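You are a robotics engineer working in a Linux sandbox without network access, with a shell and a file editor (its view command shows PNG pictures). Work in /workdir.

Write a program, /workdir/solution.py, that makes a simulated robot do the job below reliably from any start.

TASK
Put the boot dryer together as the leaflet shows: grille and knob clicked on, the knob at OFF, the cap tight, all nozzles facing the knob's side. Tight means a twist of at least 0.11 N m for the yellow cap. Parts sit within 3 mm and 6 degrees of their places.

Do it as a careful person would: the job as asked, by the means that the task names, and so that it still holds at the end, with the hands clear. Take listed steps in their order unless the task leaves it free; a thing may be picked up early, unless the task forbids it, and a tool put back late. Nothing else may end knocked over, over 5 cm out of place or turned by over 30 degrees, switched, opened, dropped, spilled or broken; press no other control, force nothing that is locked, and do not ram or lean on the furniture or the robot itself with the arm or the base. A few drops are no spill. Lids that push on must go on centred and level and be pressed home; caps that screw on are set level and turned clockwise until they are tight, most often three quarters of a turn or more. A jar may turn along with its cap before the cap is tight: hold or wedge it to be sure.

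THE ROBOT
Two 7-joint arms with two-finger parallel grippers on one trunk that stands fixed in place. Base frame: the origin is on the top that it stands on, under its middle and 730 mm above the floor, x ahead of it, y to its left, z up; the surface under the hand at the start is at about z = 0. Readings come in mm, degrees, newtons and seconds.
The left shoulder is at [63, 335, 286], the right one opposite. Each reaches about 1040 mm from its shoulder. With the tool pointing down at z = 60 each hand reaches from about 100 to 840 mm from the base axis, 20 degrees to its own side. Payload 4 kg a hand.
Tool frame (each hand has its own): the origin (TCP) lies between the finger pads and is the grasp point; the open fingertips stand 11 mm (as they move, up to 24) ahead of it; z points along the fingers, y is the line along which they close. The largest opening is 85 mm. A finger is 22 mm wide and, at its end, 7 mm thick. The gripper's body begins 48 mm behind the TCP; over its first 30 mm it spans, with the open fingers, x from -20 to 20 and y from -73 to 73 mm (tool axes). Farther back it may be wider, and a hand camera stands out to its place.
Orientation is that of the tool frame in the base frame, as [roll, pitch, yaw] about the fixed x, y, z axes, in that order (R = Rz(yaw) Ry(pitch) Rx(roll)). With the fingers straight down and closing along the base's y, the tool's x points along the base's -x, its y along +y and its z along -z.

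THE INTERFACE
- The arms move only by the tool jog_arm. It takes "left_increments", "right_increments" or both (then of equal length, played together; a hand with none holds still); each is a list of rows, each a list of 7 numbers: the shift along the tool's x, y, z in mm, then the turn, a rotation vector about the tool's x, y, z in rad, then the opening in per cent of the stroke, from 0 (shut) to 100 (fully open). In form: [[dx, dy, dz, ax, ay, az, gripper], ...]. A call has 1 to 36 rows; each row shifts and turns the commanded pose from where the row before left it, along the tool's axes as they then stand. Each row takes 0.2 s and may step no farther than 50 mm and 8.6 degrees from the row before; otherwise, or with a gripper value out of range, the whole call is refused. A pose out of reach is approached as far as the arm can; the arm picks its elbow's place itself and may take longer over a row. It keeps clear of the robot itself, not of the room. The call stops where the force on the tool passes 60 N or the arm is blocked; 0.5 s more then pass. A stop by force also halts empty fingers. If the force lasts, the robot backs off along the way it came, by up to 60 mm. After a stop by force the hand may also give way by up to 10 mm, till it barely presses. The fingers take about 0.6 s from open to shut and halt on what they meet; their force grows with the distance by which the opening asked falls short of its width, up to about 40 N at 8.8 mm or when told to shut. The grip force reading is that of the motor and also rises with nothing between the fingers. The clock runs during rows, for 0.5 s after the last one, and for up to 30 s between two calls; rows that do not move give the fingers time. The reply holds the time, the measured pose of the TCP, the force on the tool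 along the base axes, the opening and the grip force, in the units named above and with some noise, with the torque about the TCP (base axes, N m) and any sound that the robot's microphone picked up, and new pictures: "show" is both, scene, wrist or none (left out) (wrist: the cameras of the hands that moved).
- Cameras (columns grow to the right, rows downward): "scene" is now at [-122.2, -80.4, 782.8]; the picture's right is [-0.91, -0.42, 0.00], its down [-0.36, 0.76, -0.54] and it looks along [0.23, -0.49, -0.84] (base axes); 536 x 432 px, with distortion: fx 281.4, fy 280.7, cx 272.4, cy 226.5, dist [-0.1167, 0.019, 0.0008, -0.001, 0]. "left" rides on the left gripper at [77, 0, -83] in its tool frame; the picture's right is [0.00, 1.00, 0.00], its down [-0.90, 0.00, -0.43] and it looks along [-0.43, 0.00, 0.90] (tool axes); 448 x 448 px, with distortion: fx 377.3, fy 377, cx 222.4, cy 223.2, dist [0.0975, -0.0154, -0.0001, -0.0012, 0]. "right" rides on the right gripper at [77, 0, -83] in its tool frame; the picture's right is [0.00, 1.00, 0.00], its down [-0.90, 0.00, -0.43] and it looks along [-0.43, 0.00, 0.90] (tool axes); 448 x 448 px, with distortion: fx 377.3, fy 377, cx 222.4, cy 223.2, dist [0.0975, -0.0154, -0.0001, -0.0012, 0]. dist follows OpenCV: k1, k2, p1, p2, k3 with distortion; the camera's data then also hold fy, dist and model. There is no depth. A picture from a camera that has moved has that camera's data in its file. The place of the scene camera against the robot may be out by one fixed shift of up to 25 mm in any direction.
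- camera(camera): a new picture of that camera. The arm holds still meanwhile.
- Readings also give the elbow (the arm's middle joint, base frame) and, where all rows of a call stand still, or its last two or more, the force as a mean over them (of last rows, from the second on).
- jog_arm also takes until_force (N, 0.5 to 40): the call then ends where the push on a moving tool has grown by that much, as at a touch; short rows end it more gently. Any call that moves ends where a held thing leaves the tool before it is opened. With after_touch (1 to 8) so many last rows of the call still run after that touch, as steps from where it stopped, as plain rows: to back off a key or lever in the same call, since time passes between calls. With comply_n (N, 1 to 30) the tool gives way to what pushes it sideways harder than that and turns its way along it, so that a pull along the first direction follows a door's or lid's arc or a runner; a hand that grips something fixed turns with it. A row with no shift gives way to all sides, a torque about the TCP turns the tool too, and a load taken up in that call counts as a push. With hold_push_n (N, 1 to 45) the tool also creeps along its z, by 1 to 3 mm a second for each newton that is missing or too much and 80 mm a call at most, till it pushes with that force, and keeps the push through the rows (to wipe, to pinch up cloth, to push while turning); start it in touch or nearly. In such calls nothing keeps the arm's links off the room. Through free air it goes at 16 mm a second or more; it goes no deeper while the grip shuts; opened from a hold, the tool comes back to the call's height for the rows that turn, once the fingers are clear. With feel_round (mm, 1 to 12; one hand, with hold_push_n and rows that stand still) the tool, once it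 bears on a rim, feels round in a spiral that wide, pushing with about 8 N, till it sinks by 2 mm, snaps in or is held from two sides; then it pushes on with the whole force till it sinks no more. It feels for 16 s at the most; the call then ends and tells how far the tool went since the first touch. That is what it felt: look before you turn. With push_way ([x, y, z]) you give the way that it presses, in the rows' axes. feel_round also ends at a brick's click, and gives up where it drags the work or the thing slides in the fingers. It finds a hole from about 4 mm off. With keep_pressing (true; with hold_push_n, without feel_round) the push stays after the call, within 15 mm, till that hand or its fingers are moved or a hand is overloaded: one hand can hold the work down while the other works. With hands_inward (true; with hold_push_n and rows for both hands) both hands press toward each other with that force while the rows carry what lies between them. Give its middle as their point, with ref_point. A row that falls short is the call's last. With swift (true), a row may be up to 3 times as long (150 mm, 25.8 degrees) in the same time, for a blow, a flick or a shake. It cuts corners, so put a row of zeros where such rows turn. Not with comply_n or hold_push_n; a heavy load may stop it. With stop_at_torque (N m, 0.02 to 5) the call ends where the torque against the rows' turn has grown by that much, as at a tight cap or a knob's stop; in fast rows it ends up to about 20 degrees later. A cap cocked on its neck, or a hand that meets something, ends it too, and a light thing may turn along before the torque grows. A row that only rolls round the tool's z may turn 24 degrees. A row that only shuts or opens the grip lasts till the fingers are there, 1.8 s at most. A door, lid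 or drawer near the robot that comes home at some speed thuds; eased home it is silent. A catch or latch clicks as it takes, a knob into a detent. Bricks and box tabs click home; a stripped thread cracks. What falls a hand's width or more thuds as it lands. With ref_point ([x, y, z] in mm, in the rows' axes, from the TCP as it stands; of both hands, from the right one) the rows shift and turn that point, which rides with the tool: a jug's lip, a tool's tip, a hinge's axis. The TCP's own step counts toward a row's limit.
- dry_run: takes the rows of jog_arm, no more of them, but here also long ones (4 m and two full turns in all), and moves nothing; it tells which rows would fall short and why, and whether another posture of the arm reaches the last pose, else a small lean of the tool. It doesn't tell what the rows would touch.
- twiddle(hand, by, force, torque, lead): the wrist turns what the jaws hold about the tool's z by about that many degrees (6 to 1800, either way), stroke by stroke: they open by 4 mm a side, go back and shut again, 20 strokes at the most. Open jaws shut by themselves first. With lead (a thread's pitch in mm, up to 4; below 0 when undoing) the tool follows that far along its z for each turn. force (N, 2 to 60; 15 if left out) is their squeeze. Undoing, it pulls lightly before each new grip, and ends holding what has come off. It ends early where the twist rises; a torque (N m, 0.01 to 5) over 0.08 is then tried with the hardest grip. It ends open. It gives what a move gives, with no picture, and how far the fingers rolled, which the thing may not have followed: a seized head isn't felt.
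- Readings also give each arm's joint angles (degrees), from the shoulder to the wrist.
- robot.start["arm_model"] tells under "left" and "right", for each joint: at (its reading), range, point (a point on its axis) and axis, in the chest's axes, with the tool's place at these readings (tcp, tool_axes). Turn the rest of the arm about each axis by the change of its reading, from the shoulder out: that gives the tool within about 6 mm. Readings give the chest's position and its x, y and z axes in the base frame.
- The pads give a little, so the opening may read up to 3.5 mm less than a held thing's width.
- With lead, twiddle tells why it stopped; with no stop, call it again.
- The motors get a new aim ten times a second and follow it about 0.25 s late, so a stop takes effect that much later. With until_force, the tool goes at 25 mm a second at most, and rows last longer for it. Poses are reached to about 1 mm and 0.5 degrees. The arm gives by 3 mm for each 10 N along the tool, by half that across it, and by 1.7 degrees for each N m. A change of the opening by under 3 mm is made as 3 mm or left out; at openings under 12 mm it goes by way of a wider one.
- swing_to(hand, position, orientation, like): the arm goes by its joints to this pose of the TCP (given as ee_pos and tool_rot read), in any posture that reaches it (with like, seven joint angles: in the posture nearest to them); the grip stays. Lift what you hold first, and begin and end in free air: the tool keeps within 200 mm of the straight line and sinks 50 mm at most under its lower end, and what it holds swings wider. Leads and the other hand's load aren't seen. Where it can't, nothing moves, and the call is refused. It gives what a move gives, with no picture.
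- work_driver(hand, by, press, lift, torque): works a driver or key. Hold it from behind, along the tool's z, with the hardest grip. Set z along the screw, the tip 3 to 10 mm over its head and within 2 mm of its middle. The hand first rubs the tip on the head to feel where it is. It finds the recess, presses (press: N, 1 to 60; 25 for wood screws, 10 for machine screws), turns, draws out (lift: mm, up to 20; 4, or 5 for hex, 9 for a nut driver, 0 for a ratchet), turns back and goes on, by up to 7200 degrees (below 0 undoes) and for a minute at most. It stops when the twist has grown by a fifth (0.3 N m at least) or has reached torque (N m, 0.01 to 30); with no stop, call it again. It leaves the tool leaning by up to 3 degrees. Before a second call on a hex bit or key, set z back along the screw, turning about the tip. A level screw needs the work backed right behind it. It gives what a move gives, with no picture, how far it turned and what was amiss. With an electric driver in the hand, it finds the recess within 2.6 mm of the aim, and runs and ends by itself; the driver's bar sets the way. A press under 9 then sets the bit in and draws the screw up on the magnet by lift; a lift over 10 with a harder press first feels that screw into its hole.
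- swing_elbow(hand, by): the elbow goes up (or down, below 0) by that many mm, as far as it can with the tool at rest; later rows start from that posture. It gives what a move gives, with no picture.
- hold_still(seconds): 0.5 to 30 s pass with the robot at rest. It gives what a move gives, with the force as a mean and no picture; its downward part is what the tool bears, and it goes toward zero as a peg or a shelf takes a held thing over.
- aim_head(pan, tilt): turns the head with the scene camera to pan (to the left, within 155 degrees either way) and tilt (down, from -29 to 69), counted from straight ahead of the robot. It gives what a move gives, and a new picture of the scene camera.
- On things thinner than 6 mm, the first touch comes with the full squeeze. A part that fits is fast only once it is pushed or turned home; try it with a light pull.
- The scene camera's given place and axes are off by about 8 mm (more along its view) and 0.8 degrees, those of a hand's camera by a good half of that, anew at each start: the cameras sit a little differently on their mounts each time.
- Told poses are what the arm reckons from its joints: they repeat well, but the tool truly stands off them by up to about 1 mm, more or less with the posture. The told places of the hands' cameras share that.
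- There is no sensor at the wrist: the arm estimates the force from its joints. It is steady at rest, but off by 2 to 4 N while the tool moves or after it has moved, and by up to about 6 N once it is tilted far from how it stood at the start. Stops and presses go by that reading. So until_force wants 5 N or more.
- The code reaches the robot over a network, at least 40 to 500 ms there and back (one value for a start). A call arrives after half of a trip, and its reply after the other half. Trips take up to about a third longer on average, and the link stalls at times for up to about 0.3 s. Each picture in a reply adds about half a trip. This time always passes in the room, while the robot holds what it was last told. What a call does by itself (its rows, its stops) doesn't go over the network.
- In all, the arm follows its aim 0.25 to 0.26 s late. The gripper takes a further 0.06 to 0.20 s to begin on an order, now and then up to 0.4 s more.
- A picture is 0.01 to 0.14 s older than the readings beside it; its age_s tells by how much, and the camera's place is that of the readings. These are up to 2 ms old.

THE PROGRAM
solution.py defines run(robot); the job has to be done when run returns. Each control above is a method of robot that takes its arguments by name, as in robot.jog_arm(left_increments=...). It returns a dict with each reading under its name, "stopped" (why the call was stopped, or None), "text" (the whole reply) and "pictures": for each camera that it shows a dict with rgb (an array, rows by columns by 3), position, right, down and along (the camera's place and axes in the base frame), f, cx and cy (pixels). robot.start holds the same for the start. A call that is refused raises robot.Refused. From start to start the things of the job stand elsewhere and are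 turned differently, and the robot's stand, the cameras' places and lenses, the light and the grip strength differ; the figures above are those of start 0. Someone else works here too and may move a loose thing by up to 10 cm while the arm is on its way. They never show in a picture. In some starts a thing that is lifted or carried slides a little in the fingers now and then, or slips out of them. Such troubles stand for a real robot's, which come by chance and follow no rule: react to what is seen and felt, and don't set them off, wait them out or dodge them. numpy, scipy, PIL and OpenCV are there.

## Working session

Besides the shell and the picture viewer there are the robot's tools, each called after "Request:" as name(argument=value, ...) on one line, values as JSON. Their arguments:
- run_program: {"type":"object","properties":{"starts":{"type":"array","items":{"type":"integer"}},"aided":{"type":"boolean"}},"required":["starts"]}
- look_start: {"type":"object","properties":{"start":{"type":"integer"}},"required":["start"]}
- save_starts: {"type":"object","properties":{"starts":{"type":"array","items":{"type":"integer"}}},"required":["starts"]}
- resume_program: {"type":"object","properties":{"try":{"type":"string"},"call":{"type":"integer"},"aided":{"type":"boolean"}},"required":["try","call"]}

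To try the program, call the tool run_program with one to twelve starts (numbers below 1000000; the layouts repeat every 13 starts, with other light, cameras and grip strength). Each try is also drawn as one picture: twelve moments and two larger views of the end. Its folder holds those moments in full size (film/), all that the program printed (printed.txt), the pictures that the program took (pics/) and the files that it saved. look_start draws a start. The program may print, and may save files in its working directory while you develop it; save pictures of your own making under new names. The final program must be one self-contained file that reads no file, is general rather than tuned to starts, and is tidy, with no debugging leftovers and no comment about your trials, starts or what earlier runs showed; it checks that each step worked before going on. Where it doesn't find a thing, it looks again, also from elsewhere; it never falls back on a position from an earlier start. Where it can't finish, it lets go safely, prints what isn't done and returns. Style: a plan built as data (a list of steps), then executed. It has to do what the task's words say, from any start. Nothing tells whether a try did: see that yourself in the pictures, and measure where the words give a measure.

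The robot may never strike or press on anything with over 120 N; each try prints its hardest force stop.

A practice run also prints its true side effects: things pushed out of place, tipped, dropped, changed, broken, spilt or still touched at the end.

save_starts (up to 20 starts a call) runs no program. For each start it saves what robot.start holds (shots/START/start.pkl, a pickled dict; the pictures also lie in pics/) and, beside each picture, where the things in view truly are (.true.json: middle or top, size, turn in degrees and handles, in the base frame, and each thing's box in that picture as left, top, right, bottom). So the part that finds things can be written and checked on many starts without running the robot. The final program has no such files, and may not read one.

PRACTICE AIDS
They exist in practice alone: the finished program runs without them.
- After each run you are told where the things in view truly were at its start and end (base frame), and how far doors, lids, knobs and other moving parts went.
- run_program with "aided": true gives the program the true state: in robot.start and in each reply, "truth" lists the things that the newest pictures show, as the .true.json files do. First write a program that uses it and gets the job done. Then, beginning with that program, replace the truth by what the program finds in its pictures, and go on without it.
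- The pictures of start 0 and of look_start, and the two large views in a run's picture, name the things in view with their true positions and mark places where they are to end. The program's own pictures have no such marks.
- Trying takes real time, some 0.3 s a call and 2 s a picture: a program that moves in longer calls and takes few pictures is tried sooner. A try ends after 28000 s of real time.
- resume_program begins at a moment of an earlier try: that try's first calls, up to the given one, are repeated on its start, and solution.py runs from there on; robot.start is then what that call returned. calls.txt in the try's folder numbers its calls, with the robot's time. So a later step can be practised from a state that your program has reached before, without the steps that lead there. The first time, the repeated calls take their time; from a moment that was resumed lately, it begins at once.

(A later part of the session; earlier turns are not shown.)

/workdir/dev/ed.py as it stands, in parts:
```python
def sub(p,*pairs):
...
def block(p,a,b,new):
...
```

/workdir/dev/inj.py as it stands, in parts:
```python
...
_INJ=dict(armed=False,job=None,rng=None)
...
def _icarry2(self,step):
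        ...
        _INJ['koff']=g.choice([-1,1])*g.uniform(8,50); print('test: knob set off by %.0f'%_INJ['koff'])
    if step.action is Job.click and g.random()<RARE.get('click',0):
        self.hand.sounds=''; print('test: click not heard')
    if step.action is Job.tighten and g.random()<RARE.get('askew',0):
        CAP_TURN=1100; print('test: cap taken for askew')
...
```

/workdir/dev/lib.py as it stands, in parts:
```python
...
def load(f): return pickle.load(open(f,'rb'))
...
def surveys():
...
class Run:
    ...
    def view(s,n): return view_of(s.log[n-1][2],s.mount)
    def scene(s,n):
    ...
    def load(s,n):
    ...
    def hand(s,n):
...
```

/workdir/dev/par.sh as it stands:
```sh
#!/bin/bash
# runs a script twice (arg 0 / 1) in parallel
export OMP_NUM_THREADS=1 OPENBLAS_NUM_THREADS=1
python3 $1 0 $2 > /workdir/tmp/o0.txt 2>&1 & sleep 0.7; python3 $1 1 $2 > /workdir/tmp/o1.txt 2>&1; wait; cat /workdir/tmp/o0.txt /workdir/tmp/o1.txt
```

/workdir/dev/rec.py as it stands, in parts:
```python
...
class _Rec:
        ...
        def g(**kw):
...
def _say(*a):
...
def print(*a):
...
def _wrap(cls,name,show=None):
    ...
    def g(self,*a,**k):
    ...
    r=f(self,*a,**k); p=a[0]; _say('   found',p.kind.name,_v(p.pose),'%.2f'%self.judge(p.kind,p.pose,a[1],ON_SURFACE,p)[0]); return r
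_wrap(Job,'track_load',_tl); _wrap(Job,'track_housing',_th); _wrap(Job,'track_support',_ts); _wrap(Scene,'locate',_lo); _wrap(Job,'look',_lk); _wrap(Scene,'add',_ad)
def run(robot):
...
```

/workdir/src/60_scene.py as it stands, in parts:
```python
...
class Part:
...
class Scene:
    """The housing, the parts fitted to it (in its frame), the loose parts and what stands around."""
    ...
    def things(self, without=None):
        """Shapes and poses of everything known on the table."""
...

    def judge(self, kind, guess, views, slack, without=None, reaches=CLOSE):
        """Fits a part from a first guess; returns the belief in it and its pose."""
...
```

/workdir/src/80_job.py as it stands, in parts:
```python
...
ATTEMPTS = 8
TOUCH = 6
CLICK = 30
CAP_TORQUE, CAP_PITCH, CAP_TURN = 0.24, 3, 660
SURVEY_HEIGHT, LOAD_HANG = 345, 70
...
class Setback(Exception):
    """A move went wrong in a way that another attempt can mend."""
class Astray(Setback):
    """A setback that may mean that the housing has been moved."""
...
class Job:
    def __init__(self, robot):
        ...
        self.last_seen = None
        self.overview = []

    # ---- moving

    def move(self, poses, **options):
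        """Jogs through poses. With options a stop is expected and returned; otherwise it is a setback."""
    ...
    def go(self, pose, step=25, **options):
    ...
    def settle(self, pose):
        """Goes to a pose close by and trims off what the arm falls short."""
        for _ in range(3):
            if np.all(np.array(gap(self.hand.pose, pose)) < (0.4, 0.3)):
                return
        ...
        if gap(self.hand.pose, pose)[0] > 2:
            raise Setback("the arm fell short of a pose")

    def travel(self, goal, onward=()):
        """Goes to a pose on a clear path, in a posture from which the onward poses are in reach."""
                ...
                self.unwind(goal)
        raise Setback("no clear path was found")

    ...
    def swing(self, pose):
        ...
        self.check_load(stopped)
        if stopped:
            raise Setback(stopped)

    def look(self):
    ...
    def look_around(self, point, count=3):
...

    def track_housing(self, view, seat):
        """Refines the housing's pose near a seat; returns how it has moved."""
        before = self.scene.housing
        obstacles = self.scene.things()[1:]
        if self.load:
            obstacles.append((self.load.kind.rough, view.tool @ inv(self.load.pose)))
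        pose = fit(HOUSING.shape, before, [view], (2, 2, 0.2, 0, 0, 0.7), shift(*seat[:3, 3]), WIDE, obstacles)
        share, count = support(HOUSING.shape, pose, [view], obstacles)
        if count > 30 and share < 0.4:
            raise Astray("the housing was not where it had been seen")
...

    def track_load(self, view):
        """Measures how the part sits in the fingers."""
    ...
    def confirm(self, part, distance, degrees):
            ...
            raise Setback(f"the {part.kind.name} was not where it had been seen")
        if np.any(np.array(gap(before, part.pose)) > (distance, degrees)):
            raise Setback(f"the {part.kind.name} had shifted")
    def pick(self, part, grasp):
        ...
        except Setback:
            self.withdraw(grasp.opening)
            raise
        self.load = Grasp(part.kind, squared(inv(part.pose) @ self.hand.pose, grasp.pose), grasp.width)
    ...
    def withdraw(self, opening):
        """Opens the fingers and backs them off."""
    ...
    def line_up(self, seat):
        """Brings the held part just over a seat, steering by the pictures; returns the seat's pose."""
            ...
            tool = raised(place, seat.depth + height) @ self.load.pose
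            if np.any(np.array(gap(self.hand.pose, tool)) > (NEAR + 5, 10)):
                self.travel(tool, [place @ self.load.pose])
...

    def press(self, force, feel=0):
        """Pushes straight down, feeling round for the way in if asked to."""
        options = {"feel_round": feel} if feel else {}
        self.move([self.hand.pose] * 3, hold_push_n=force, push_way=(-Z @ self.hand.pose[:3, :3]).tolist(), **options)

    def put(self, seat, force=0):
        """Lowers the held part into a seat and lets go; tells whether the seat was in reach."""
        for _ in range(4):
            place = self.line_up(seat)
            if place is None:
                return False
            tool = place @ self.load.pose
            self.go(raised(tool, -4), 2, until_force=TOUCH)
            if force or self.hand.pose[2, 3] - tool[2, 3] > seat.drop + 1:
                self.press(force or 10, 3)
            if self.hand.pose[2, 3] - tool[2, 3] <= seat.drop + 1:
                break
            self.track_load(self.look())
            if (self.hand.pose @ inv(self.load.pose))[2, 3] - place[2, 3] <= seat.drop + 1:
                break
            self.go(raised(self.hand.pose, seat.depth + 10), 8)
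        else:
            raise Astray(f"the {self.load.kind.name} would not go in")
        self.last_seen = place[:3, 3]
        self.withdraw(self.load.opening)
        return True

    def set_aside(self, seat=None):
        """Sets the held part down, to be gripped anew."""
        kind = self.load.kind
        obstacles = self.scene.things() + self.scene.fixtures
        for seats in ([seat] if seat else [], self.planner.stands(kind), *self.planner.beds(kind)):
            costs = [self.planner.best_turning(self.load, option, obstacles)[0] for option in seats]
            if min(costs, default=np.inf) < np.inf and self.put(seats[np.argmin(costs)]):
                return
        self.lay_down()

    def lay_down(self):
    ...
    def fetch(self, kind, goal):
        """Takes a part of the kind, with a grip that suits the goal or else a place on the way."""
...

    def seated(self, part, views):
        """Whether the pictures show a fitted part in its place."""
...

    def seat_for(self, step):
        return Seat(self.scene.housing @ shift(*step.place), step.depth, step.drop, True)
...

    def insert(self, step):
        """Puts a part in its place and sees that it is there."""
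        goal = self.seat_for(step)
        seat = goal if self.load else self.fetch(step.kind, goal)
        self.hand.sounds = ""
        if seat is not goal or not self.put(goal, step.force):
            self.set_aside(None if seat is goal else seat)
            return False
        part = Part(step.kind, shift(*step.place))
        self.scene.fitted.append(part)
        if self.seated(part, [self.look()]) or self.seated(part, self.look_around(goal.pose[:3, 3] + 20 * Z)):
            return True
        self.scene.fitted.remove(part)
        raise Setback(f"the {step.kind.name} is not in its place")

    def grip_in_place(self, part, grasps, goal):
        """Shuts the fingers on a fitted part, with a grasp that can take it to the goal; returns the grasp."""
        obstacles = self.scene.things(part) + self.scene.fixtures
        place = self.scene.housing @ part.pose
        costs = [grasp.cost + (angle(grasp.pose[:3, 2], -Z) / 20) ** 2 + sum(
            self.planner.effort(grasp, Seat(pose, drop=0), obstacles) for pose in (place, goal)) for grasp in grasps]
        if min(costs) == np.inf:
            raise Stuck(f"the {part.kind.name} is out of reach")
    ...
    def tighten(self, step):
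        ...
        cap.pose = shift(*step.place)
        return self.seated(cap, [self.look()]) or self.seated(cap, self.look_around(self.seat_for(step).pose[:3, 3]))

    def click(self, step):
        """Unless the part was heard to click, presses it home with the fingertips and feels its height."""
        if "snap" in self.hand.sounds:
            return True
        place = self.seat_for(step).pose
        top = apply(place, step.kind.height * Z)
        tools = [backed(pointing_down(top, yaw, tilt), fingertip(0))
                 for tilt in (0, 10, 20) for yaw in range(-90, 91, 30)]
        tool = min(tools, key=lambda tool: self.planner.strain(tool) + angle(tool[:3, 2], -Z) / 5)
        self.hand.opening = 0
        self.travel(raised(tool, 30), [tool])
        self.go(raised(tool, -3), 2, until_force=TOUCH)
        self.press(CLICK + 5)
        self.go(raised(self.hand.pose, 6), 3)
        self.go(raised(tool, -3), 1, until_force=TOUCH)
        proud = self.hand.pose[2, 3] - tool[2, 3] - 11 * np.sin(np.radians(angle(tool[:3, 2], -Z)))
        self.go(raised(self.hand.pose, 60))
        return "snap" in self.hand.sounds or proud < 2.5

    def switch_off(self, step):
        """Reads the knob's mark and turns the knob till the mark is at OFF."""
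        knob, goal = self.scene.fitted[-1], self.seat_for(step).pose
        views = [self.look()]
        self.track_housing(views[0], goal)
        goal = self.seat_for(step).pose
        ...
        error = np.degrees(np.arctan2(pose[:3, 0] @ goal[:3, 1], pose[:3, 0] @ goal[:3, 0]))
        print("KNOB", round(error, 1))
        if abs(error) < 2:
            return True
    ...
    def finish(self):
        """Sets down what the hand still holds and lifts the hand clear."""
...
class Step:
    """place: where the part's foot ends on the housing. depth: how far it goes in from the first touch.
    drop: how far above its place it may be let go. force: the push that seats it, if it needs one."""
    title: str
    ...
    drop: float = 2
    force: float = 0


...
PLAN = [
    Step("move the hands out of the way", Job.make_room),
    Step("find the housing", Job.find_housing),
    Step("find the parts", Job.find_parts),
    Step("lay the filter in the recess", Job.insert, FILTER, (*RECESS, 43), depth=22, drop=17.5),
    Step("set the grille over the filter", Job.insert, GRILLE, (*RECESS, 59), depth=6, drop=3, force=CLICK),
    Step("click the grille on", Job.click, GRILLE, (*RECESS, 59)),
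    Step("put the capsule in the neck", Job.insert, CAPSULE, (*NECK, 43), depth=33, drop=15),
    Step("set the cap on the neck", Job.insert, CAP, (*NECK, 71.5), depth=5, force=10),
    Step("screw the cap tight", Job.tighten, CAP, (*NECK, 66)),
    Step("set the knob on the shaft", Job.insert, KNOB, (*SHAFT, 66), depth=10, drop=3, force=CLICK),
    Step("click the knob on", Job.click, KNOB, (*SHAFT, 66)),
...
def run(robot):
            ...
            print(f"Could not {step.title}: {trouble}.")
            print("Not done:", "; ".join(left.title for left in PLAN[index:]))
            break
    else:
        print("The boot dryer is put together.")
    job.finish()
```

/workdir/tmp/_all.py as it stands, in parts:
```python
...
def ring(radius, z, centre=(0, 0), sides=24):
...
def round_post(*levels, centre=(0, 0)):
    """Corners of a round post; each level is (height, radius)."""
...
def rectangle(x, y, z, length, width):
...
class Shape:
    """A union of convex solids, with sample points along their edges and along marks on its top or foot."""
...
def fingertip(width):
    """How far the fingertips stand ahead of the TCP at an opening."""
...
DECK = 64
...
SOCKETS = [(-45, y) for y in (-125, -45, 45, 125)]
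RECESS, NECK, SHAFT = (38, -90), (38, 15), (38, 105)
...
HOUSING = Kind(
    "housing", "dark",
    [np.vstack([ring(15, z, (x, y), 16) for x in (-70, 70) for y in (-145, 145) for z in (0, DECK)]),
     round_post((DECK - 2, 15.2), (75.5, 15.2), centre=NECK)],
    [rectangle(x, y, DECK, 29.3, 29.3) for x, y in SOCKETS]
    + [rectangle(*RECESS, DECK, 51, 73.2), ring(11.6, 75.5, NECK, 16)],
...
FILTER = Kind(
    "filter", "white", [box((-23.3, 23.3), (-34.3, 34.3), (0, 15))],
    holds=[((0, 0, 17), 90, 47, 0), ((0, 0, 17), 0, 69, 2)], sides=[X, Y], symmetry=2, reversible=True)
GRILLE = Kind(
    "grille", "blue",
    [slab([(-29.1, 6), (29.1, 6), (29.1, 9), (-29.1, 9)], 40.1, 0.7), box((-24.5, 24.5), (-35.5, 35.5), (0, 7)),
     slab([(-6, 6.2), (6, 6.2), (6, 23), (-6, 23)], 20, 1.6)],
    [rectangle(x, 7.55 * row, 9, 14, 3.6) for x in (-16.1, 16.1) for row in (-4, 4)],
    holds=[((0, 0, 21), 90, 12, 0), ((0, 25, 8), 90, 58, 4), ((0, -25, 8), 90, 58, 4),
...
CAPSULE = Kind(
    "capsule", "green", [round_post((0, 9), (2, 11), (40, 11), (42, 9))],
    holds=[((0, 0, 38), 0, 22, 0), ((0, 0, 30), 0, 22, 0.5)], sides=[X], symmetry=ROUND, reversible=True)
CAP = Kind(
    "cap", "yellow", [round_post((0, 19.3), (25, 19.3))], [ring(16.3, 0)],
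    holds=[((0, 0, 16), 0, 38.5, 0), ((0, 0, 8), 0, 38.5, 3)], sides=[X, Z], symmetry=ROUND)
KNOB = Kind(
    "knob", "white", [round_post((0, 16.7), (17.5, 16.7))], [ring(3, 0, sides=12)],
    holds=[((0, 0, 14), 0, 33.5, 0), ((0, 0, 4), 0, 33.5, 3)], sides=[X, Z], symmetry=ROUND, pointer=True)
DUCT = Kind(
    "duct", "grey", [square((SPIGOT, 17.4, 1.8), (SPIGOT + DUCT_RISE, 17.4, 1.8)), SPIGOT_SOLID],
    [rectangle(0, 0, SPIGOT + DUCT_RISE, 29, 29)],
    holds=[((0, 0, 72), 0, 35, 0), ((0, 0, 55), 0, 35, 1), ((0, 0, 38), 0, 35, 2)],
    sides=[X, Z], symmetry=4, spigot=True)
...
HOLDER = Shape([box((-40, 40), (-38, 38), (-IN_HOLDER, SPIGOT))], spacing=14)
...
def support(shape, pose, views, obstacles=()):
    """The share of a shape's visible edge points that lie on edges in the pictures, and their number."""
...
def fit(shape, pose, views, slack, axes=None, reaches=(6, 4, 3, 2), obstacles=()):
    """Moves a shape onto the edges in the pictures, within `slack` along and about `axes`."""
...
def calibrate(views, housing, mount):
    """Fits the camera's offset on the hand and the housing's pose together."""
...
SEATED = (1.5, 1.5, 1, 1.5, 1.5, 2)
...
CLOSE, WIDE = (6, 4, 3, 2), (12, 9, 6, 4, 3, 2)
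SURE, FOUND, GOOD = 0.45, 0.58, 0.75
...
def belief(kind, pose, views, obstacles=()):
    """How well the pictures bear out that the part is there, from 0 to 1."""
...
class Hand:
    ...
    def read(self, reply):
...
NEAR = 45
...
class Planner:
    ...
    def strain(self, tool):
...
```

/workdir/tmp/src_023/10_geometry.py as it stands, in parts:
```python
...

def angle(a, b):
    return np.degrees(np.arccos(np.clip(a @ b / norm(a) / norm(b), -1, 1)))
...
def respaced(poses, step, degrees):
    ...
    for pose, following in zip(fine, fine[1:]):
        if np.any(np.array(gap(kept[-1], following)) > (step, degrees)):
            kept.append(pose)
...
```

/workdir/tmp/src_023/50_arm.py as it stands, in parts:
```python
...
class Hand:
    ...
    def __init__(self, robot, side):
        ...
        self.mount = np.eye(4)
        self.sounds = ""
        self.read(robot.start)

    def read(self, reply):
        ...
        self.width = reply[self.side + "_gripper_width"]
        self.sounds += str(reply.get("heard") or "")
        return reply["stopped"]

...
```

View /workdir/runs/020_start37/film.png

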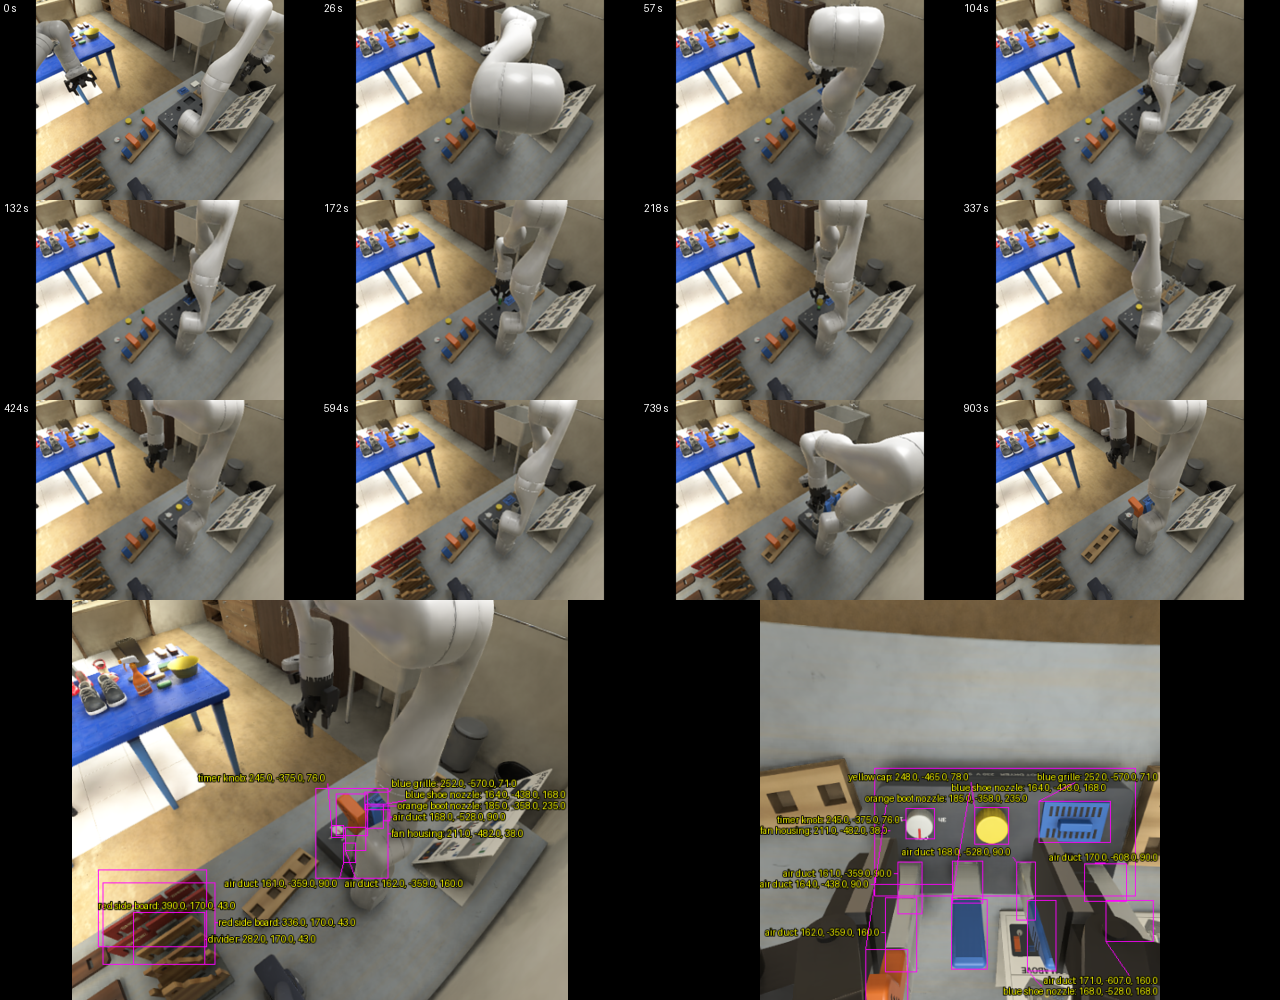

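```bash
cd /workdir && ls runs/020_start37/film runs/020_start37/pics | head -30; sed -n '163,176p' runs/020_start37/calls.txt | cut -c1-200; cat > tmp/k.py <<'EOF'
exec(open('/workdir/dev/lib.py').read())
for d,a,b in (('023_start9',200,207),('023_start8',229,236)):
  R=Run(d)
  for i in range(a,b):
    n,k,r=R.log[i]; print(i+1,n,{a:b for a,b in k.items() if 'incre' not in a and a!='push_way'},r['right_ee_pos'],r['right_tool_rot'],r['right_ft_force'],r.get('heard'))
EOF
python3 tmp/k.py | cut -c1-200
```

```text
runs/020_start37/film:
00_0s.png
01_26s.png
02_57s.png
03_104s.png
04_132s.png
05_172s.png
06_218s.png
07_337s.png
08_424s.png
09_594s.png
10_739s.png
11_903s.png

runs/020_start37/pics:
000_left.json
000_left.png
000_right.json
000_right.png
000_scene.json
000_scene.png
008_right.json
008_right.png
010_right.json
010_right.png
013_right.json
013_right.png
016_right.json
016_right.png
018_right.json
163 378.3 s jog_arm
164 379.6 s jog_arm
165 382.3 s jog_arm
166 399.8 s jog_arm
167 401.8 s jog_arm
168 404.2 s jog_arm
169 405.2 s jog_arm
170 408.5 s jog_arm
171 412.8 s jog_arm
172 414.3 s jog_arm
173 415.6 s jog_arm
174 417.3 s jog_arm
175 418.8 s jog_arm
176 419.8 s jog_arm
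201 jog_arm {} [211.2, -474.4, 137.9] [179.9, 10.0, -30.1] [0.1, -0.9, 1.1] None
202 jog_arm {'until_force': 6} [210.8, -474.1, 109.0] [180.0, 10.0, -30.1] [1.4, -1.1, 1.9] None
203 jog_arm {'hold_push_n': 35} [210.7, -474.0, 108.6] [179.9, 9.6, -30.1] [-2.9, 1.9, 34.2] None
204 jog_arm {} [210.8, -474.1, 108.8] [-179.9, 9.8, -30.1] [-0.6, -0.2, 17.1] None
205 jog_arm {'until_force': 6} [211.0, -474.2, 109.0] [-179.9, 9.9, -30.1] [1.4, -1.2, 1.9] None
206 jog_arm {} [210.1, -475.1, 168.8] [-179.9, 9.8, -30.0] [0.8, -0.8, -0.8] None
207 jog_arm {'show': 'wrist'} [210.6, -474.6, 168.4] [179.8, 10.1, -29.8] [1.2, -1.1, -0.5] None
230 jog_arm {} [219.0, -591.6, 136.5] [180.0, 0.1, -59.9] [-0.8, -1.3, 0.2] None
231 jog_arm {'until_force': 6} [219.2, -591.9, 106.9] [180.0, 0.1, -59.9] [-0.1, -1.5, 1.0] None
232 jog_arm {'hold_push_n': 35} [219.3, -592.1, 106.7] [180.0, -0.1, -59.9] [-4.0, 4.6, 33.4] None
233 jog_arm {} [219.4, -592.3, 106.8] [180.0, -0.1, -59.9] [-3.0, 0.2, 21.1] None
234 jog_arm {'until_force': 6} [220.9, -592.8, 106.8] [180.0, 0.0, -59.9] [-2.4, -1.9, 4.3] None
235 jog_arm {} [221.2, -592.5, 166.7] [180.0, -0.1, -59.9] [-0.2, -0.2, -1.4] None
236 jog_arm {'show': 'wrist'} [221.3, -592.2, 166.2] [-180.0, 0.1, -59.9] [-0.2, -0.2, -1.4] None
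```

```bash
cd /workdir
cat > tmp/c.py <<'EOF'
exec(open('/workdir/dev/lib.py').read())
a=int(sys.argv[1]); D=(64,65)[a]; N=(75.5,76)[a]
HOUSING.shape=Shape([np.vstack([ring(15, z, (x, y), 16) for x in (-70, 70) for y in (-145, 145) for z in (0, D)]),round_post((D - 2, 15.2), (N, 15.2), centre=NECK)],
    [rectangle(x, y, D, 29.3, 29.3) for x, y in SOCKETS]+[rectangle(*RECESS, D, 51, 73.2), ring(11.6, N, NECK, 16)],5)
sup=[];E={}
for s,st,V,T in surveys():
    H=[p for k,p in T if k is HOUSING][0]; h,m=H,np.eye(4)
    for _ in range(3): h,m=calibrate(V,h,m)
    sup.append(support(HOUSING.shape,h,V)[0]); E.setdefault('housing',[]).append(h[:3,3]-H[:3,3])
    for k,p in T:
        if k in (DUCT,GRILLE,FILTER,CAP,CAPSULE,KNOB):
            q=fit(k.shape,p,V,(4,4,4,0,0,6),obstacles=[(HOLDER,p)]*k.spigot); E.setdefault(k.name,[]).append(q[:3,3]-p[:3,3])
print(D,'support',np.mean(sup).round(3))
for k,v in E.items(): print('  ',k,'mean',np.mean(v,0),'sd',np.std(v,0))
EOF
timeout 500 dev/par.sh tmp/c.py
```

```text
64 support 0.829
   housing mean [-0.03 -0.17 -0.01] sd [0.44 0.7  0.13]
   duct mean [ 0.   -0.13 -0.56] sd [0.73 0.9  1.1 ]
   filter mean [ 0.38  0.09 -0.66] sd [0.58 0.78 0.92]
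   capsule mean [0.16 0.15 0.18] sd [0.76 0.72 0.87]
   grille mean [0.12 0.24 1.26] sd [0.65 0.82 0.5 ]
   cap mean [-0.1   0.17 -0.08] sd [0.59 0.73 1.15]
   knob mean [-0.15  0.03 -0.83] sd [0.68 0.78 1.1 ]
65 support 0.823
   housing mean [-0.07 -0.25 -0.09] sd [0.44 0.71 0.1 ]
   duct mean [-0.09 -0.2   0.32] sd [0.75 0.91 1.15]
   filter mean [0.4  0.01 0.45] sd [0.59 0.76 0.88]
   capsule mean [0.15 0.06 1.08] sd [0.75 0.71 0.97]
   grille mean [0.15 0.15 2.36] sd [0.66 0.8  0.48]
   cap mean [-0.1   0.1   0.87] sd [0.59 0.73 1.16]
   knob mean [-0.14 -0.03  0.15] sd [0.68 0.79 1.08]
```

```bash
cd /workdir && cp -r src tmp/src_024 && cat > tmp/e.py <<'EOF'
exec(open('/workdir/dev/ed.py').read())
sub('60_scene.py',('''    def judge(self''','''    def follow_housing(self, views, point, held=()):
        """Refines the housing's pose near a point; tells whether the pictures bear it out."""
        obstacles = self.things()[1:] + list(held)
        pose = fit(HOUSING.shape, self.housing, views, (2, 2, 0.2, 0, 0, 0.7), shift(*point), WIDE, obstacles)
        share, count = support(HOUSING.shape, pose, views, obstacles)
        if count > 30 and share < SURE:
            return False
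        self.housing = pose
        return True

    def inspect(self, part, views):
        """The pose in which the pictures show a fitted part, or None."""
        self.follow_housing(views, apply(self.housing, part.pose[:3, 3]))
        sunk = max(0, DECK + 4 - part.pose[2, 3] - part.kind.height)
        obstacles = [(HOUSING.rough, raised(self.housing, -sunk))] + self.things(part)[1:]
        pose = fit(part.kind.shape, self.housing @ part.pose, views, SEATED, obstacles=obstacles)
        return pose if belief(part.kind, pose, views, obstacles) > SURE else None

    def in_place(self, part, pose):
        return pose is not None and within(pose, self.housing @ part.pose, 3.5, 6)

    def judge(self'''))
sub('10_geometry.py',('''def angle(a, b):''','''def within(a, b, distance, degrees):
    return bool(np.all(np.array(gap(a, b)) <= (distance, degrees)))


def angle(a, b):'''),
("if np.any(np.array(gap(kept[-1], following)) > (step, degrees)):","if not within(kept[-1], following, step, degrees):"))
block('80_job.py','    def track_housing','    def track_load','''    def track_housing(self, view, seat):
        """Refines the housing's pose near a seat; returns how it has moved."""
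        before = self.scene.housing
        held = [(self.load.kind.rough, view.tool @ inv(self.load.pose))] if self.load else []
        if not self.scene.follow_housing([view], seat[:3, 3], held):
            raise Astray("the housing was not where it had been seen")
        return self.scene.housing @ inv(before)

''')
block('80_job.py','    def press(self','    def set_aside','''    def press(self, force, feel=0):
        """Pushes straight down, feeling round for the way in if asked to."""
        options = {"feel_round": feel} if feel else {}
        self.move([self.hand.pose] * 6, hold_push_n=force, push_way=(-Z @ self.hand.pose[:3, :3]).tolist(), **options)

    def sink(self, seat, place):
        """Lowers the held part till it bears, feeling round if that is on a rim; tells whether it is in."""
        def down():
            return (self.hand.pose @ inv(self.load.pose))[2, 3] - place[2, 3] <= seat.drop + 1

        if not self.go(raised(place, -8) @ self.load.pose, 2, until_force=TOUCH):
            raise Astray(f"nothing was felt under the {self.load.kind.name}")
        if not down():
            self.press(GENTLE, 3)
        if not down():
            self.track_load(self.look())
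        return down()

    def put(self, seat, clips=False):
        """Sets the held part into a seat, clicks it on if it clips, and lets go; False if the seat is out of reach."""
        for _ in range(4):
            place = self.line_up(seat)
            if place is None:
                return False
            if self.sink(seat, place):
                break
            self.go(raised(self.hand.pose, seat.depth + 10), 8)
        else:
            raise Astray(f"the {self.load.kind.name} would not go in")
        for feel in (0, 3, 0):
            if clips and not self.hand.clicked:
                self.press(FIRM, feel)
        self.last_seen = place[:3, 3]
        self.withdraw(self.load.opening)
        return True

''')
block('80_job.py','    def seated(self','    def seat_for','''    def inspect(self, part):
        """The pose in which a fitted part shows, or None; if that isn't its place, it is looked at from all sides."""
        pose = self.scene.inspect(part, [self.look()])
        if not self.scene.in_place(part, pose):
            pose = self.scene.inspect(part, self.look_around(apply(self.scene.housing, part.centre)))
        return pose

''')
block('80_job.py','    def insert(self','    def grip_in_place','''    def insert(self, step):
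        """Puts a part in its place and sees that it is there."""
        part = Part(step.kind, shift(*step.place))
        if not any(within(part.pose, other.pose, 1, 1) for other in self.scene.fitted):
            goal = self.seat_for(step)
            seat = goal if self.load else self.fetch(step.kind, goal)
            self.hand.clicked = False
            if seat is not goal or not self.put(goal, step.clips):
                self.set_aside(None if seat is goal else seat)
                return False
            self.scene.fitted.append(part)
        if step.clips and self.hand.clicked:
            return True
        pose = self.inspect(self.scene.fitted[-1])
        if self.scene.in_place(part, pose):
            return True
        self.scene.fitted.pop()
        if pose is not None:
            self.scene.loose.append(Part(step.kind, pose))
        raise Astray(f"the {step.kind.name} is not in its place")

''')
block('80_job.py','    def click(self','    def switch_off','''    def click(self, step):
        """Till the part is heard to click, presses on its middle with the lowest edge of the fingertips."""
        for force in (FIRM + 5, FIRM + 10, FIRM + 15):
            if self.hand.clicked:
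                return
            self.hand.opening = 0
            self.travel(raised(self.poke(step), 40), [self.poke(step)])
            self.track_housing(self.look(), self.seat_for(step).pose)
            self.settle(raised(self.poke(step), 10))
            self.go(raised(self.poke(step), -5), 2, until_force=TOUCH)
            self.press(force)
            self.go(raised(self.hand.pose, 60))
        if not self.hand.clicked:
            self.undone.append(f"{step.title} (it was pressed, but no click was heard)")

    def poke(self, step):
        """The most upright easy tool pose in which the shut fingers touch the middle of a part's top."""
        top = apply(self.seat_for(step).pose, step.kind.height * Z)
        tools = [pointing_down(top, yaw, tilt) @ shift(-11 * np.sign(tilt), 0, -fingertip(0))
                 for tilt in (0, 10, 20) for yaw in range(-90, 91, 30)]
        return min(tools, key=lambda tool: self.planner.strain(tool) + self.planner.strain(raised(tool, 60))
                   + angle(tool[:3, 2], -Z) / 3)

''')
sub('80_job.py',
("TOUCH = 6\nCLICK = 30\n","TOUCH, GENTLE, FIRM = 6, 10, 30\n"),
("        self.overview = []\n\n    # ---- moving","        self.overview = []\n        self.undone = []\n\n    # ---- moving"),
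("if np.all(np.array(gap(self.hand.pose, pose)) < (0.4, 0.3)):","if within(self.hand.pose, pose, 0.4, 0.3):"),
("if np.any(np.array(gap(before, part.pose)) > (distance, degrees)):","if not within(before, part.pose, distance, degrees):"),
("if np.any(np.array(gap(self.hand.pose, tool)) > (NEAR + 5, 10)):","if not within(self.hand.pose, tool, NEAR + 5, 10):"),
('Setback("the arm fell short','Astray("the arm fell short'),
('Setback("no clear path','Astray("no clear path'),
('''        if stopped:
            raise Setback(stopped)''','''        if stopped:
            raise Astray(stopped)'''),
('''            self.withdraw(grasp.opening)
            raise Setback(f"the fingers did not get round''','''            self.withdraw(grasp.opening)
            raise Astray(f"the fingers did not get round'''),
("        return self.seated(cap, [self.look()]) or self.seated(cap, self.look_around(self.seat_for(step).pose[:3, 3]))","        return self.scene.in_place(cap, self.inspect(cap))"),
("force: the push that seats it, if it needs one.","clips: it has to be pushed till it clicks."),
("    force: float = 0\n","    clips: bool = False\n"),
("depth=6, drop=3, force=CLICK","depth=6, drop=3, clips=True"),
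("depth=10, drop=3, force=CLICK","depth=10, drop=3, clips=True"),
("depth=5, force=10","depth=5, drop=1.5"),
('''        print("KNOB", round(error, 1))\n''',''),
('''            print("Not done:", "; ".join(left.title for left in PLAN[index:]))
            break
    else:
        print("The boot dryer is put together.")
    job.finish()''','''            job.undone += [left.title for left in PLAN[index:]]
            break
    job.finish()
    print("Not done: " + "; ".join(job.undone) + "." if job.undone else "The boot dryer is put together.")'''))
sub('50_arm.py',('        self.sounds = ""\n','        self.clicked = False\n'),
('        self.sounds += str(reply.get("heard") or "")\n','        self.clicked |= "snap" in str(reply.get("heard"))\n'))
EOF
python3 tmp/e.py && grep -n "sounds\|CLICK\|\.force" src/*.py dev/*.py; python3 - <<'EOF'
p='/workdir/dev/rec.py'; s=open(p).read()
s=s.replace("_wrap(Job,'track_load',_tl)","""def _in(self,f,a,k):
    r=f(self,*a,**k); pl=self.housing@a[0].pose
    _say('SEATED',a[0].kind.name,*((None,) if r is None else (1.0,np.round(apply(inv(pl),r[:3,3]),1),round(gap(r,pl)[1],1)))); return r
_wrap(Scene,'inspect',_in)
_wrap(Job,'track_load',_tl)""")
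open(p,'w').write(s)
p='/workdir/dev/inj.py'; s=open(p).read()
s=s.replace("""    if step.action is Job.click and g.random()<RARE.get('click',0):
        self.hand.sounds=''; print('test: click not heard')
""","""    if step.clips and g.random()<RARE.get('click',0):
        import dataclasses; step=dataclasses.replace(step,clips=False); print('test: %s not pressed in the grip'%step.kind.name)
    if step.action is Job.insert and not step.clips and g.random()<RARE.get('unseated',0): _INJ['unseated']=2; print('test: taken for not seated')
""")
s+='''
_inpl=Scene.in_place
def _iinpl(self,part,pose):
    if _INJ.get('unseated'): _INJ['unseated']-=1; return False
    return _inpl(self,part,pose)
Scene.in_place=_iinpl
'''
open(p,'w').write(s)
EOF
dev/build.sh inj 'RARE=dict(click=.5,unseated=.15);SEED="c";PLAN=PLAN[:14]'
```

```text
dev/inj.py:62:        self.hand.sounds=''; print('test: click not heard')
dev/x1.py:3:    def tell(tag): print(tag,'z %.1f'%h.pose[2,3],'w',h.width,'F',h.force,'T',h.reply['right_wrist_torque'],h.reply.get('sound'))
dev/x1.py:24:        if h.force[2]>32: break
dev/x1.py:40:        if h.force[2]>32: break
dev/x2.py:3:    def tell(tag): print(tag,'t',h.reply['time'],vec(h.pose)[:3],'w',h.width,'F',h.force,'T',h.reply['right_wrist_torque'])
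1930 solution.py
```

Request:
run_program(starts=[37,0,1,2,3,4])

```text
start 37: the program ran to its end; ended at 466 s after 227 calls; force stops 0; side effects: none; picture: runs/025_start37/film.png
truly, at the start (base frame, mm): fan housing middle [210.0, -481.0, 38.0], turned 92.0 degrees; air duct middle [276.0, -858.0, 51.0], turned 91.0 degrees; air duct middle [196.0, -859.0, 51.0], turned 91.0 degrees; air duct middle [275.0, -786.0, 51.0], turned 91.0 degrees; air duct middle [195.0, -787.0, 51.0], turned 91.0 degrees; air duct middle [274.0, -714.0, 51.0], turned 91.0 degrees; air duct middle [194.0, -715.0, 51.0], turned 91.0 degrees; orange boot nozzle middle [278.0, -247.0, 56.0], turned 103.0 degrees; blue shoe nozzle middle [241.0, -186.0, 59.0], turned 103.0 degrees; orange boot nozzle middle [248.0, -115.0, 56.0], turned 103.0 degrees; blue shoe nozzle middle [211.0, -53.0, 59.0], turned 103.0 degrees; white filter middle [368.0, -771.0, 8.0], turned 89.0 degrees; green scent capsule middle [408.0, -289.0, 21.0], turned 104.0 degrees; blue grille middle [377.0, -645.0, 12.0], turned 86.0 degrees; yellow cap middle [406.0, -172.0, 13.0], turned 114.0 degrees; timer knob middle [340.0, -49.0, 9.0], turned 140.0 degrees
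truly, at the end (base frame, mm): fan housing middle [210.0, -481.0, 38.0], turned 92.0 degrees; air duct middle [163.0, -438.0, 90.0], turned 92.0 degrees; air duct middle [160.0, -358.0, 90.0], turned -178.0 degrees; orange boot nozzle middle [278.0, -247.0, 56.0], turned 103.0 degrees; blue shoe nozzle middle [241.0, -186.0, 59.0], turned 103.0 degrees; orange boot nozzle middle [248.0, -115.0, 56.0], turned 103.0 degrees; blue shoe nozzle middle [211.0, -53.0, 59.0], turned 103.0 degrees; blue grille middle [251.0, -570.0, 71.0], turned 93.0 degrees; yellow cap middle [248.0, -465.0, 78.0], turned 45.0 degrees; timer knob middle [244.0, -375.0, 75.0], turned 92.0 degrees; red side board middle [390.0, 170.0, 43.0], turned 90.0 degrees; duct holder middle [235.0, -787.0, 13.0], turned 91.0 degrees; red side board middle [336.0, 170.0, 43.0], turned 90.0 degrees; divider middle [282.0, 170.0, 43.0], turned 90.0 degrees; leaflet middle [-48.0, -721.0, 133.0], turned 93.0 degrees; divider middle [228.0, 170.0, 43.0], turned 90.0 degrees
#48 test: grille not pressed in the grip
#227 The boot dryer is put together.
cpu 38 MB 187

start 0: the program ran to its end; ended at 218 s after 74 calls; force stops 0; side effects: none; picture: runs/025_start0/film.png
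truly, at the start (base frame, mm): fan housing middle [219.0, -591.0, 38.0], turned 109.0 degrees; air duct middle [202.0, -1001.0, 51.0], turned 88.0 degrees; air duct middle [284.0, -931.0, 51.0], turned 88.0 degrees; air duct middle [204.0, -929.0, 51.0], turned 88.0 degrees; air duct middle [286.0, -860.0, 51.0], turned 88.0 degrees; air duct middle [206.0, -857.0, 51.0], turned 88.0 degrees; orange boot nozzle middle [191.0, -306.0, 56.0], turned 85.0 degrees; blue shoe nozzle middle [175.0, -236.0, 59.0], turned 85.0 degrees; orange boot nozzle middle [204.0, -170.0, 56.0], turned 85.0 degrees; blue shoe nozzle middle [187.0, -100.0, 59.0], turned 85.0 degrees; white filter middle [402.0, -954.0, 8.0], turned 96.0 degrees; green scent capsule middle [409.0, -394.0, 21.0], turned 61.0 degrees; blue grille middle [387.0, -856.0, 12.0], turned 97.0 degrees; yellow cap middle [286.0, -351.0, 13.0], turned 116.0 degrees; timer knob middle [293.0, -214.0, 9.0], turned 169.0 degrees; leaflet middle [-84.0, -789.0, 133.0], turned 76.0 degrees
truly, at the end (base frame, mm): fan housing middle [219.0, -591.0, 38.0], turned 109.0 degrees; air duct middle [281.0, -1003.0, 51.0], turned 88.0 degrees; air duct middle [202.0, -1001.0, 51.0], turned 88.0 degrees; air duct middle [284.0, -931.0, 51.0], turned 88.0 degrees; air duct middle [204.0, -929.0, 51.0], turned 88.0 degrees; air duct middle [286.0, -860.0, 51.0], turned 88.0 degrees; air duct middle [206.0, -857.0, 51.0], turned 88.0 degrees; orange boot nozzle middle [191.0, -306.0, 56.0], turned 85.0 degrees; blue shoe nozzle middle [175.0, -236.0, 59.0], turned 85.0 degrees; orange boot nozzle middle [204.0, -170.0, 56.0], turned 85.0 degrees; blue shoe nozzle middle [187.0, -100.0, 59.0], turned 85.0 degrees; green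 scent capsule middle [409.0, -394.0, 21.0], turned 61.0 degrees; yellow cap middle [286.0, -351.0, 13.0], turned 116.0 degrees; timer knob middle [293.0, -214.0, 9.0], turned 169.0 degrees; red side board middle [336.0, 70.0, 43.0], turned 90.0 degrees; red side board middle [390.0, 70.0, 43.0], turned 90.0 degrees
#26 test: taken for not seated
#60 Trying again to lay the filter in the recess: the filter is not in its place.
#73 Could not lay the filter in the recess: the filter lies where it can't be gripped.
#74 Not done: lay the filter in the recess; set the grille over the filter; click the grille on; put the capsule in the neck; set the cap on the neck; scr
cpu 41 MB 191

start 1: the program ran to its end; ended at 549 s after 245 calls; force stops 0; side effects: none; picture: runs/025_start1/film.png
truly, at the start (base frame, mm): fan housing middle [212.0, -505.0, 38.0], turned 87.0 degrees; air duct middle [230.0, -875.0, 51.0], turned 95.0 degrees; air duct middle [151.0, -882.0, 51.0], turned 95.0 degrees; air duct middle [224.0, -803.0, 51.0], turned 95.0 degrees; air duct middle [144.0, -810.0, 51.0], turned 95.0 degrees; air duct middle [217.0, -731.0, 51.0], turned 95.0 degrees; air duct middle [137.0, -738.0, 51.0], turned 95.0 degrees; orange boot nozzle middle [208.0, -216.0, 56.0], turned 109.0 degrees; blue shoe nozzle middle [165.0, -159.0, 59.0], turned 109.0 degrees; orange boot nozzle middle [164.0, -88.0, 56.0], turned 109.0 degrees; blue shoe nozzle middle [120.0, -31.0, 59.0], turned 109.0 degrees; green scent capsule middle [420.0, -315.0, 21.0], turned 116.0 degrees; blue grille middle [385.0, -686.0, 12.0], turned 74.0 degrees; yellow cap middle [275.0, -136.0, 13.0], turned 80.0 degrees; timer knob middle [353.0, -100.0, 9.0],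 turned 129.0 degrees; red side board middle [390.0, 170.0, 43.0], turned 90.0 degrees
truly, at the end (base frame, mm): fan housing middle [212.0, -506.0, 38.0], turned 87.0 degrees; air duct middle [230.0, -875.0, 51.0], turned 95.0 degrees; air duct middle [151.0, -882.0, 51.0], turned 95.0 degrees; air duct middle [144.0, -810.0, 51.0], turned 95.0 degrees; air duct middle [174.0, -378.0, 90.0], turned 177.0 degrees; air duct middle [170.0, -458.0, 90.0], turned 87.0 degrees; orange boot nozzle middle [208.0, -216.0, 56.0], turned 109.0 degrees; blue shoe nozzle middle [165.0, -159.0, 59.0], turned 109.0 degrees; orange boot nozzle middle [164.0, -88.0, 56.0], turned 109.0 degrees; blue shoe nozzle middle [120.0, -31.0, 59.0], turned 109.0 degrees; blue grille middle [245.0, -598.0, 71.0], turned 87.0 degrees; yellow cap middle [251.0, -493.0, 78.0], turned 3.0 degrees; timer knob middle [256.0, -403.0, 75.0], turned 86.0 degrees; red side board middle [390.0, 170.0, 43.0], turned 90.0 degrees; duct holder middle [184.0, -806.0, 13.0], turned 95.0 degrees; red side board middle [336.0, 170.0, 43.0], turned 90.0 degrees
#52 test: grille not pressed in the grip
#94 Trying again to put the capsule in the neck: the capsule slipped out of the fingers.
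#245 The boot dryer is put together.
cpu 41 MB 178

start 2: the program ran to its end; ended at 206 s after 70 calls; force stops 0; side effects: none; picture: runs/025_start2/film.png
truly, at the start (base frame, mm): fan housing middle [213.0, -571.0, 38.0], turned 86.0 degrees; air duct middle [285.0, -939.0, 51.0], turned 107.0 degrees; air duct middle [209.0, -962.0, 51.0], turned 107.0 degrees; air duct middle [264.0, -870.0, 51.0], turned 107.0 degrees; air duct middle [188.0, -893.0, 51.0], turned 107.0 degrees; air duct middle [244.0, -801.0, 51.0], turned 107.0 degrees; air duct middle [167.0, -824.0, 51.0], turned 107.0 degrees; orange boot nozzle middle [227.0, -356.0, 56.0], turned 97.0 degrees; blue shoe nozzle middle [195.0, -291.0, 59.0], turned 97.0 degrees; orange boot nozzle middle [209.0, -221.0, 56.0], turned 97.0 degrees; blue shoe nozzle middle [178.0, -156.0, 59.0], turned 97.0 degrees; white filter middle [377.0, -871.0, 8.0], turned 84.0 degrees; green scent capsule middle [422.0, -453.0, 21.0], turned 102.0 degrees; blue grille middle [378.0, -775.0, 12.0], turned 84.0 degrees; yellow cap middle [332.0, -325.0, 13.0], turned 99.0 degrees; timer knob middle [366.0, -200.0, 9.0], turned 167.0 degrees
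truly, at the end (base frame, mm): fan housing middle [213.0, -571.0, 38.0], turned 86.0 degrees; air duct middle [285.0, -939.0, 51.0], turned 107.0 degrees; air duct middle [209.0, -962.0, 51.0], turned 107.0 degrees; air duct middle [264.0, -870.0, 51.0], turned 107.0 degrees; air duct middle [188.0, -893.0, 51.0], turned 107.0 degrees; air duct middle [244.0, -801.0, 51.0], turned 107.0 degrees; air duct middle [167.0, -824.0, 51.0], turned 107.0 degrees; orange boot nozzle middle [227.0, -356.0, 56.0], turned 97.0 degrees; blue shoe nozzle middle [195.0, -291.0, 59.0], turned 97.0 degrees; orange boot nozzle middle [209.0, -221.0, 56.0], turned 97.0 degrees; blue shoe nozzle middle [178.0, -156.0, 59.0], turned 97.0 degrees; green scent capsule middle [422.0, -453.0, 21.0], turned 102.0 degrees; yellow cap middle [332.0, -325.0, 13.0], turned 99.0 degrees; timer knob middle [366.0, -200.0, 9.0], turned 167.0 degrees; red side board middle [336.0, 70.0, 43.0], turned 90.0 degrees; red side board middle [390.0, 70.0, 43.0], turned 90.0 degrees
#24 test: taken for not seated
#56 Trying again to lay the filter in the recess: the filter is not in its place.
#69 Could not lay the filter in the recess: the filter lies where it can't be gripped.
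#70 Not done: lay the filter in the recess; set the grille over the filter; click the grille on; put the capsule in the neck; set the cap on the neck; scr
cpu 41 MB 185

start 3: the program ran to its end; ended at 568 s after 244 calls; force stops 0; side effects: boots filter is still touched; picture: runs/025_start3/film.png
truly, at the start (base frame, mm): fan housing middle [214.0, -599.0, 38.0], turned 75.0 degrees; air duct middle [237.0, -994.0, 51.0], turned 91.0 degrees; air duct middle [157.0, -994.0, 51.0], turned 91.0 degrees; air duct middle [236.0, -922.0, 51.0], turned 91.0 degrees; air duct middle [156.0, -922.0, 51.0], turned 91.0 degrees; air duct middle [235.0, -850.0, 51.0], turned 91.0 degrees; air duct middle [155.0, -850.0, 51.0], turned 91.0 degrees; orange boot nozzle middle [190.0, -335.0, 56.0], turned 74.0 degrees; blue shoe nozzle middle [187.0, -263.0, 59.0], turned 74.0 degrees; orange boot nozzle middle [228.0, -204.0, 56.0], turned 74.0 degrees; blue shoe nozzle middle [224.0, -132.0, 59.0], turned 74.0 degrees; white filter middle [371.0, -988.0, 8.0], turned 102.0 degrees; green scent capsule middle [322.0, -326.0, 21.0], turned 112.0 degrees; yellow cap middle [382.0, -246.0, 13.0], turned 96.0 degrees; timer knob middle [340.0, -187.0, 9.0], turned 116.0 degrees; red side board middle [390.0, 70.0, 43.0], turned 90.0 degrees
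truly, at the end (base frame, mm): fan housing middle [214.0, -599.0, 38.0], turned 75.0 degrees; air duct middle [157.0, -994.0, 51.0], turned 91.0 degrees; air duct middle [156.0, -922.0, 51.0], turned 91.0 degrees; air duct middle [155.0, -850.0, 51.0], turned 91.0 degrees; orange boot nozzle middle [190.0, -335.0, 56.0], turned 74.0 degrees; blue shoe nozzle middle [187.0, -263.0, 59.0], turned 74.0 degrees; orange boot nozzle middle [228.0, -204.0, 56.0], turned 74.0 degrees; blue shoe nozzle middle [224.0, -132.0, 59.0], turned 74.0 degrees; white filter middle [354.0, -676.0, 43.0], turned 1.0 degrees; green scent capsule middle [322.0, -326.0, 21.0], turned 112.0 degrees; yellow cap middle [382.0, -246.0, 13.0], turned 96.0 degrees; timer knob middle [340.0, -187.0, 9.0], turned 116.0 degrees; duct holder middle [196.0, -922.0, 13.0], turned 91.0 degrees; red side board middle [390.0, 70.0, 43.0], turned 90.0 degrees; leaflet middle [-75.0, -764.0, 133.0], turned 103.0 degrees; red side board middle [336.0, 70.0, 43.0], turned 90.0 degrees
#26 test: taken for not seated
#57 Trying again to lay the filter in the recess: nothing was felt under the filter.
#83 Trying again to lay the filter in the recess: nothing was felt under the filter.
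#108 Trying again to lay the filter in the recess: nothing was felt under the filter.
#133 Trying again to lay the filter in the recess: nothing was felt under the filter.
#157 Trying again to lay the filter in the recess: nothing was felt under the filter.
#181 Trying again to lay the filter in the recess: nothing was felt under the filter.
#206 Trying again to lay the filter in the recess: nothing was felt under the filter.
#231 Trying again to lay the filter in the recess: nothing was felt under the filter.
#231 Could not lay the filter in the recess: it did not work after several attempts.
#244 While clearing the hand: nothing was felt under the filter
#244 Not done: lay the filter in the recess; set the grille over the filter; click the grille on; put the capsule in the neck; set the cap on the neck; scr
cpu 76 MB 187

start 4: the program ran to its end; ended at 191 s after 73 calls; force stops 0; side effects: none; picture: runs/025_start4/film.png
truly, at the start (base frame, mm): fan housing middle [212.0, -582.0, 38.0], turned 100.0 degrees; air duct middle [270.0, -961.0, 51.0], turned 108.0 degrees; air duct middle [194.0, -985.0, 51.0], turned 108.0 degrees; air duct middle [248.0, -892.0, 51.0], turned 108.0 degrees; air duct middle [172.0, -916.0, 51.0], turned 108.0 degrees; air duct middle [226.0, -824.0, 51.0], turned 108.0 degrees; air duct middle [150.0, -848.0, 51.0], turned 108.0 degrees; orange boot nozzle middle [230.0, -354.0, 56.0], turned 95.0 degrees; blue shoe nozzle middle [200.0, -288.0, 59.0], turned 95.0 degrees; orange boot nozzle middle [217.0, -218.0, 56.0], turned 95.0 degrees; blue shoe nozzle middle [188.0, -153.0, 59.0], turned 95.0 degrees; green scent capsule middle [368.0, -389.0, 21.0], turned 94.0 degrees; blue grille middle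 [389.0, -795.0, 12.0], turned 65.0 degrees; yellow cap middle [309.0, -267.0, 13.0], turned 60.0 degrees; timer knob middle [295.0, -171.0, 9.0], turned 161.0 degrees; red side board middle [390.0, 70.0, 43.0], turned 90.0 degrees
truly, at the end (base frame, mm): fan housing middle [212.0, -582.0, 38.0], turned 100.0 degrees; air duct middle [270.0, -961.0, 51.0], turned 108.0 degrees; air duct middle [194.0, -985.0, 51.0], turned 108.0 degrees; air duct middle [248.0, -892.0, 51.0], turned 108.0 degrees; air duct middle [172.0, -916.0, 51.0], turned 108.0 degrees; air duct middle [226.0, -824.0, 51.0], turned 108.0 degrees; air duct middle [150.0, -848.0, 51.0], turned 108.0 degrees; orange boot nozzle middle [230.0, -354.0, 56.0], turned 95.0 degrees; blue shoe nozzle middle [200.0, -288.0, 59.0], turned 95.0 degrees; orange boot nozzle middle [217.0, -218.0, 56.0], turned 95.0 degrees; blue shoe nozzle middle [188.0, -153.0, 59.0], turned 95.0 degrees; green scent capsule middle [368.0, -389.0, 21.0], turned 94.0 degrees; yellow cap middle [309.0, -267.0, 13.0], turned 60.0 degrees; timer knob middle [295.0, -171.0, 9.0], turned 161.0 degrees; red side board middle [336.0, 70.0, 43.0], turned 90.0 degrees; red side board middle [390.0, 70.0, 43.0], turned 90.0 degrees
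#24 test: taken for not seated
#59 Trying again to lay the filter in the recess: the filter is not in its place.
#72 Could not lay the filter in the recess: the filter lies where it can't be gripped.
#73 Not done: lay the filter in the recess; set the grille over the filter; click the grille on; put the capsule in the neck; set the cap on the neck; scr
cpu 41 MB 186
```

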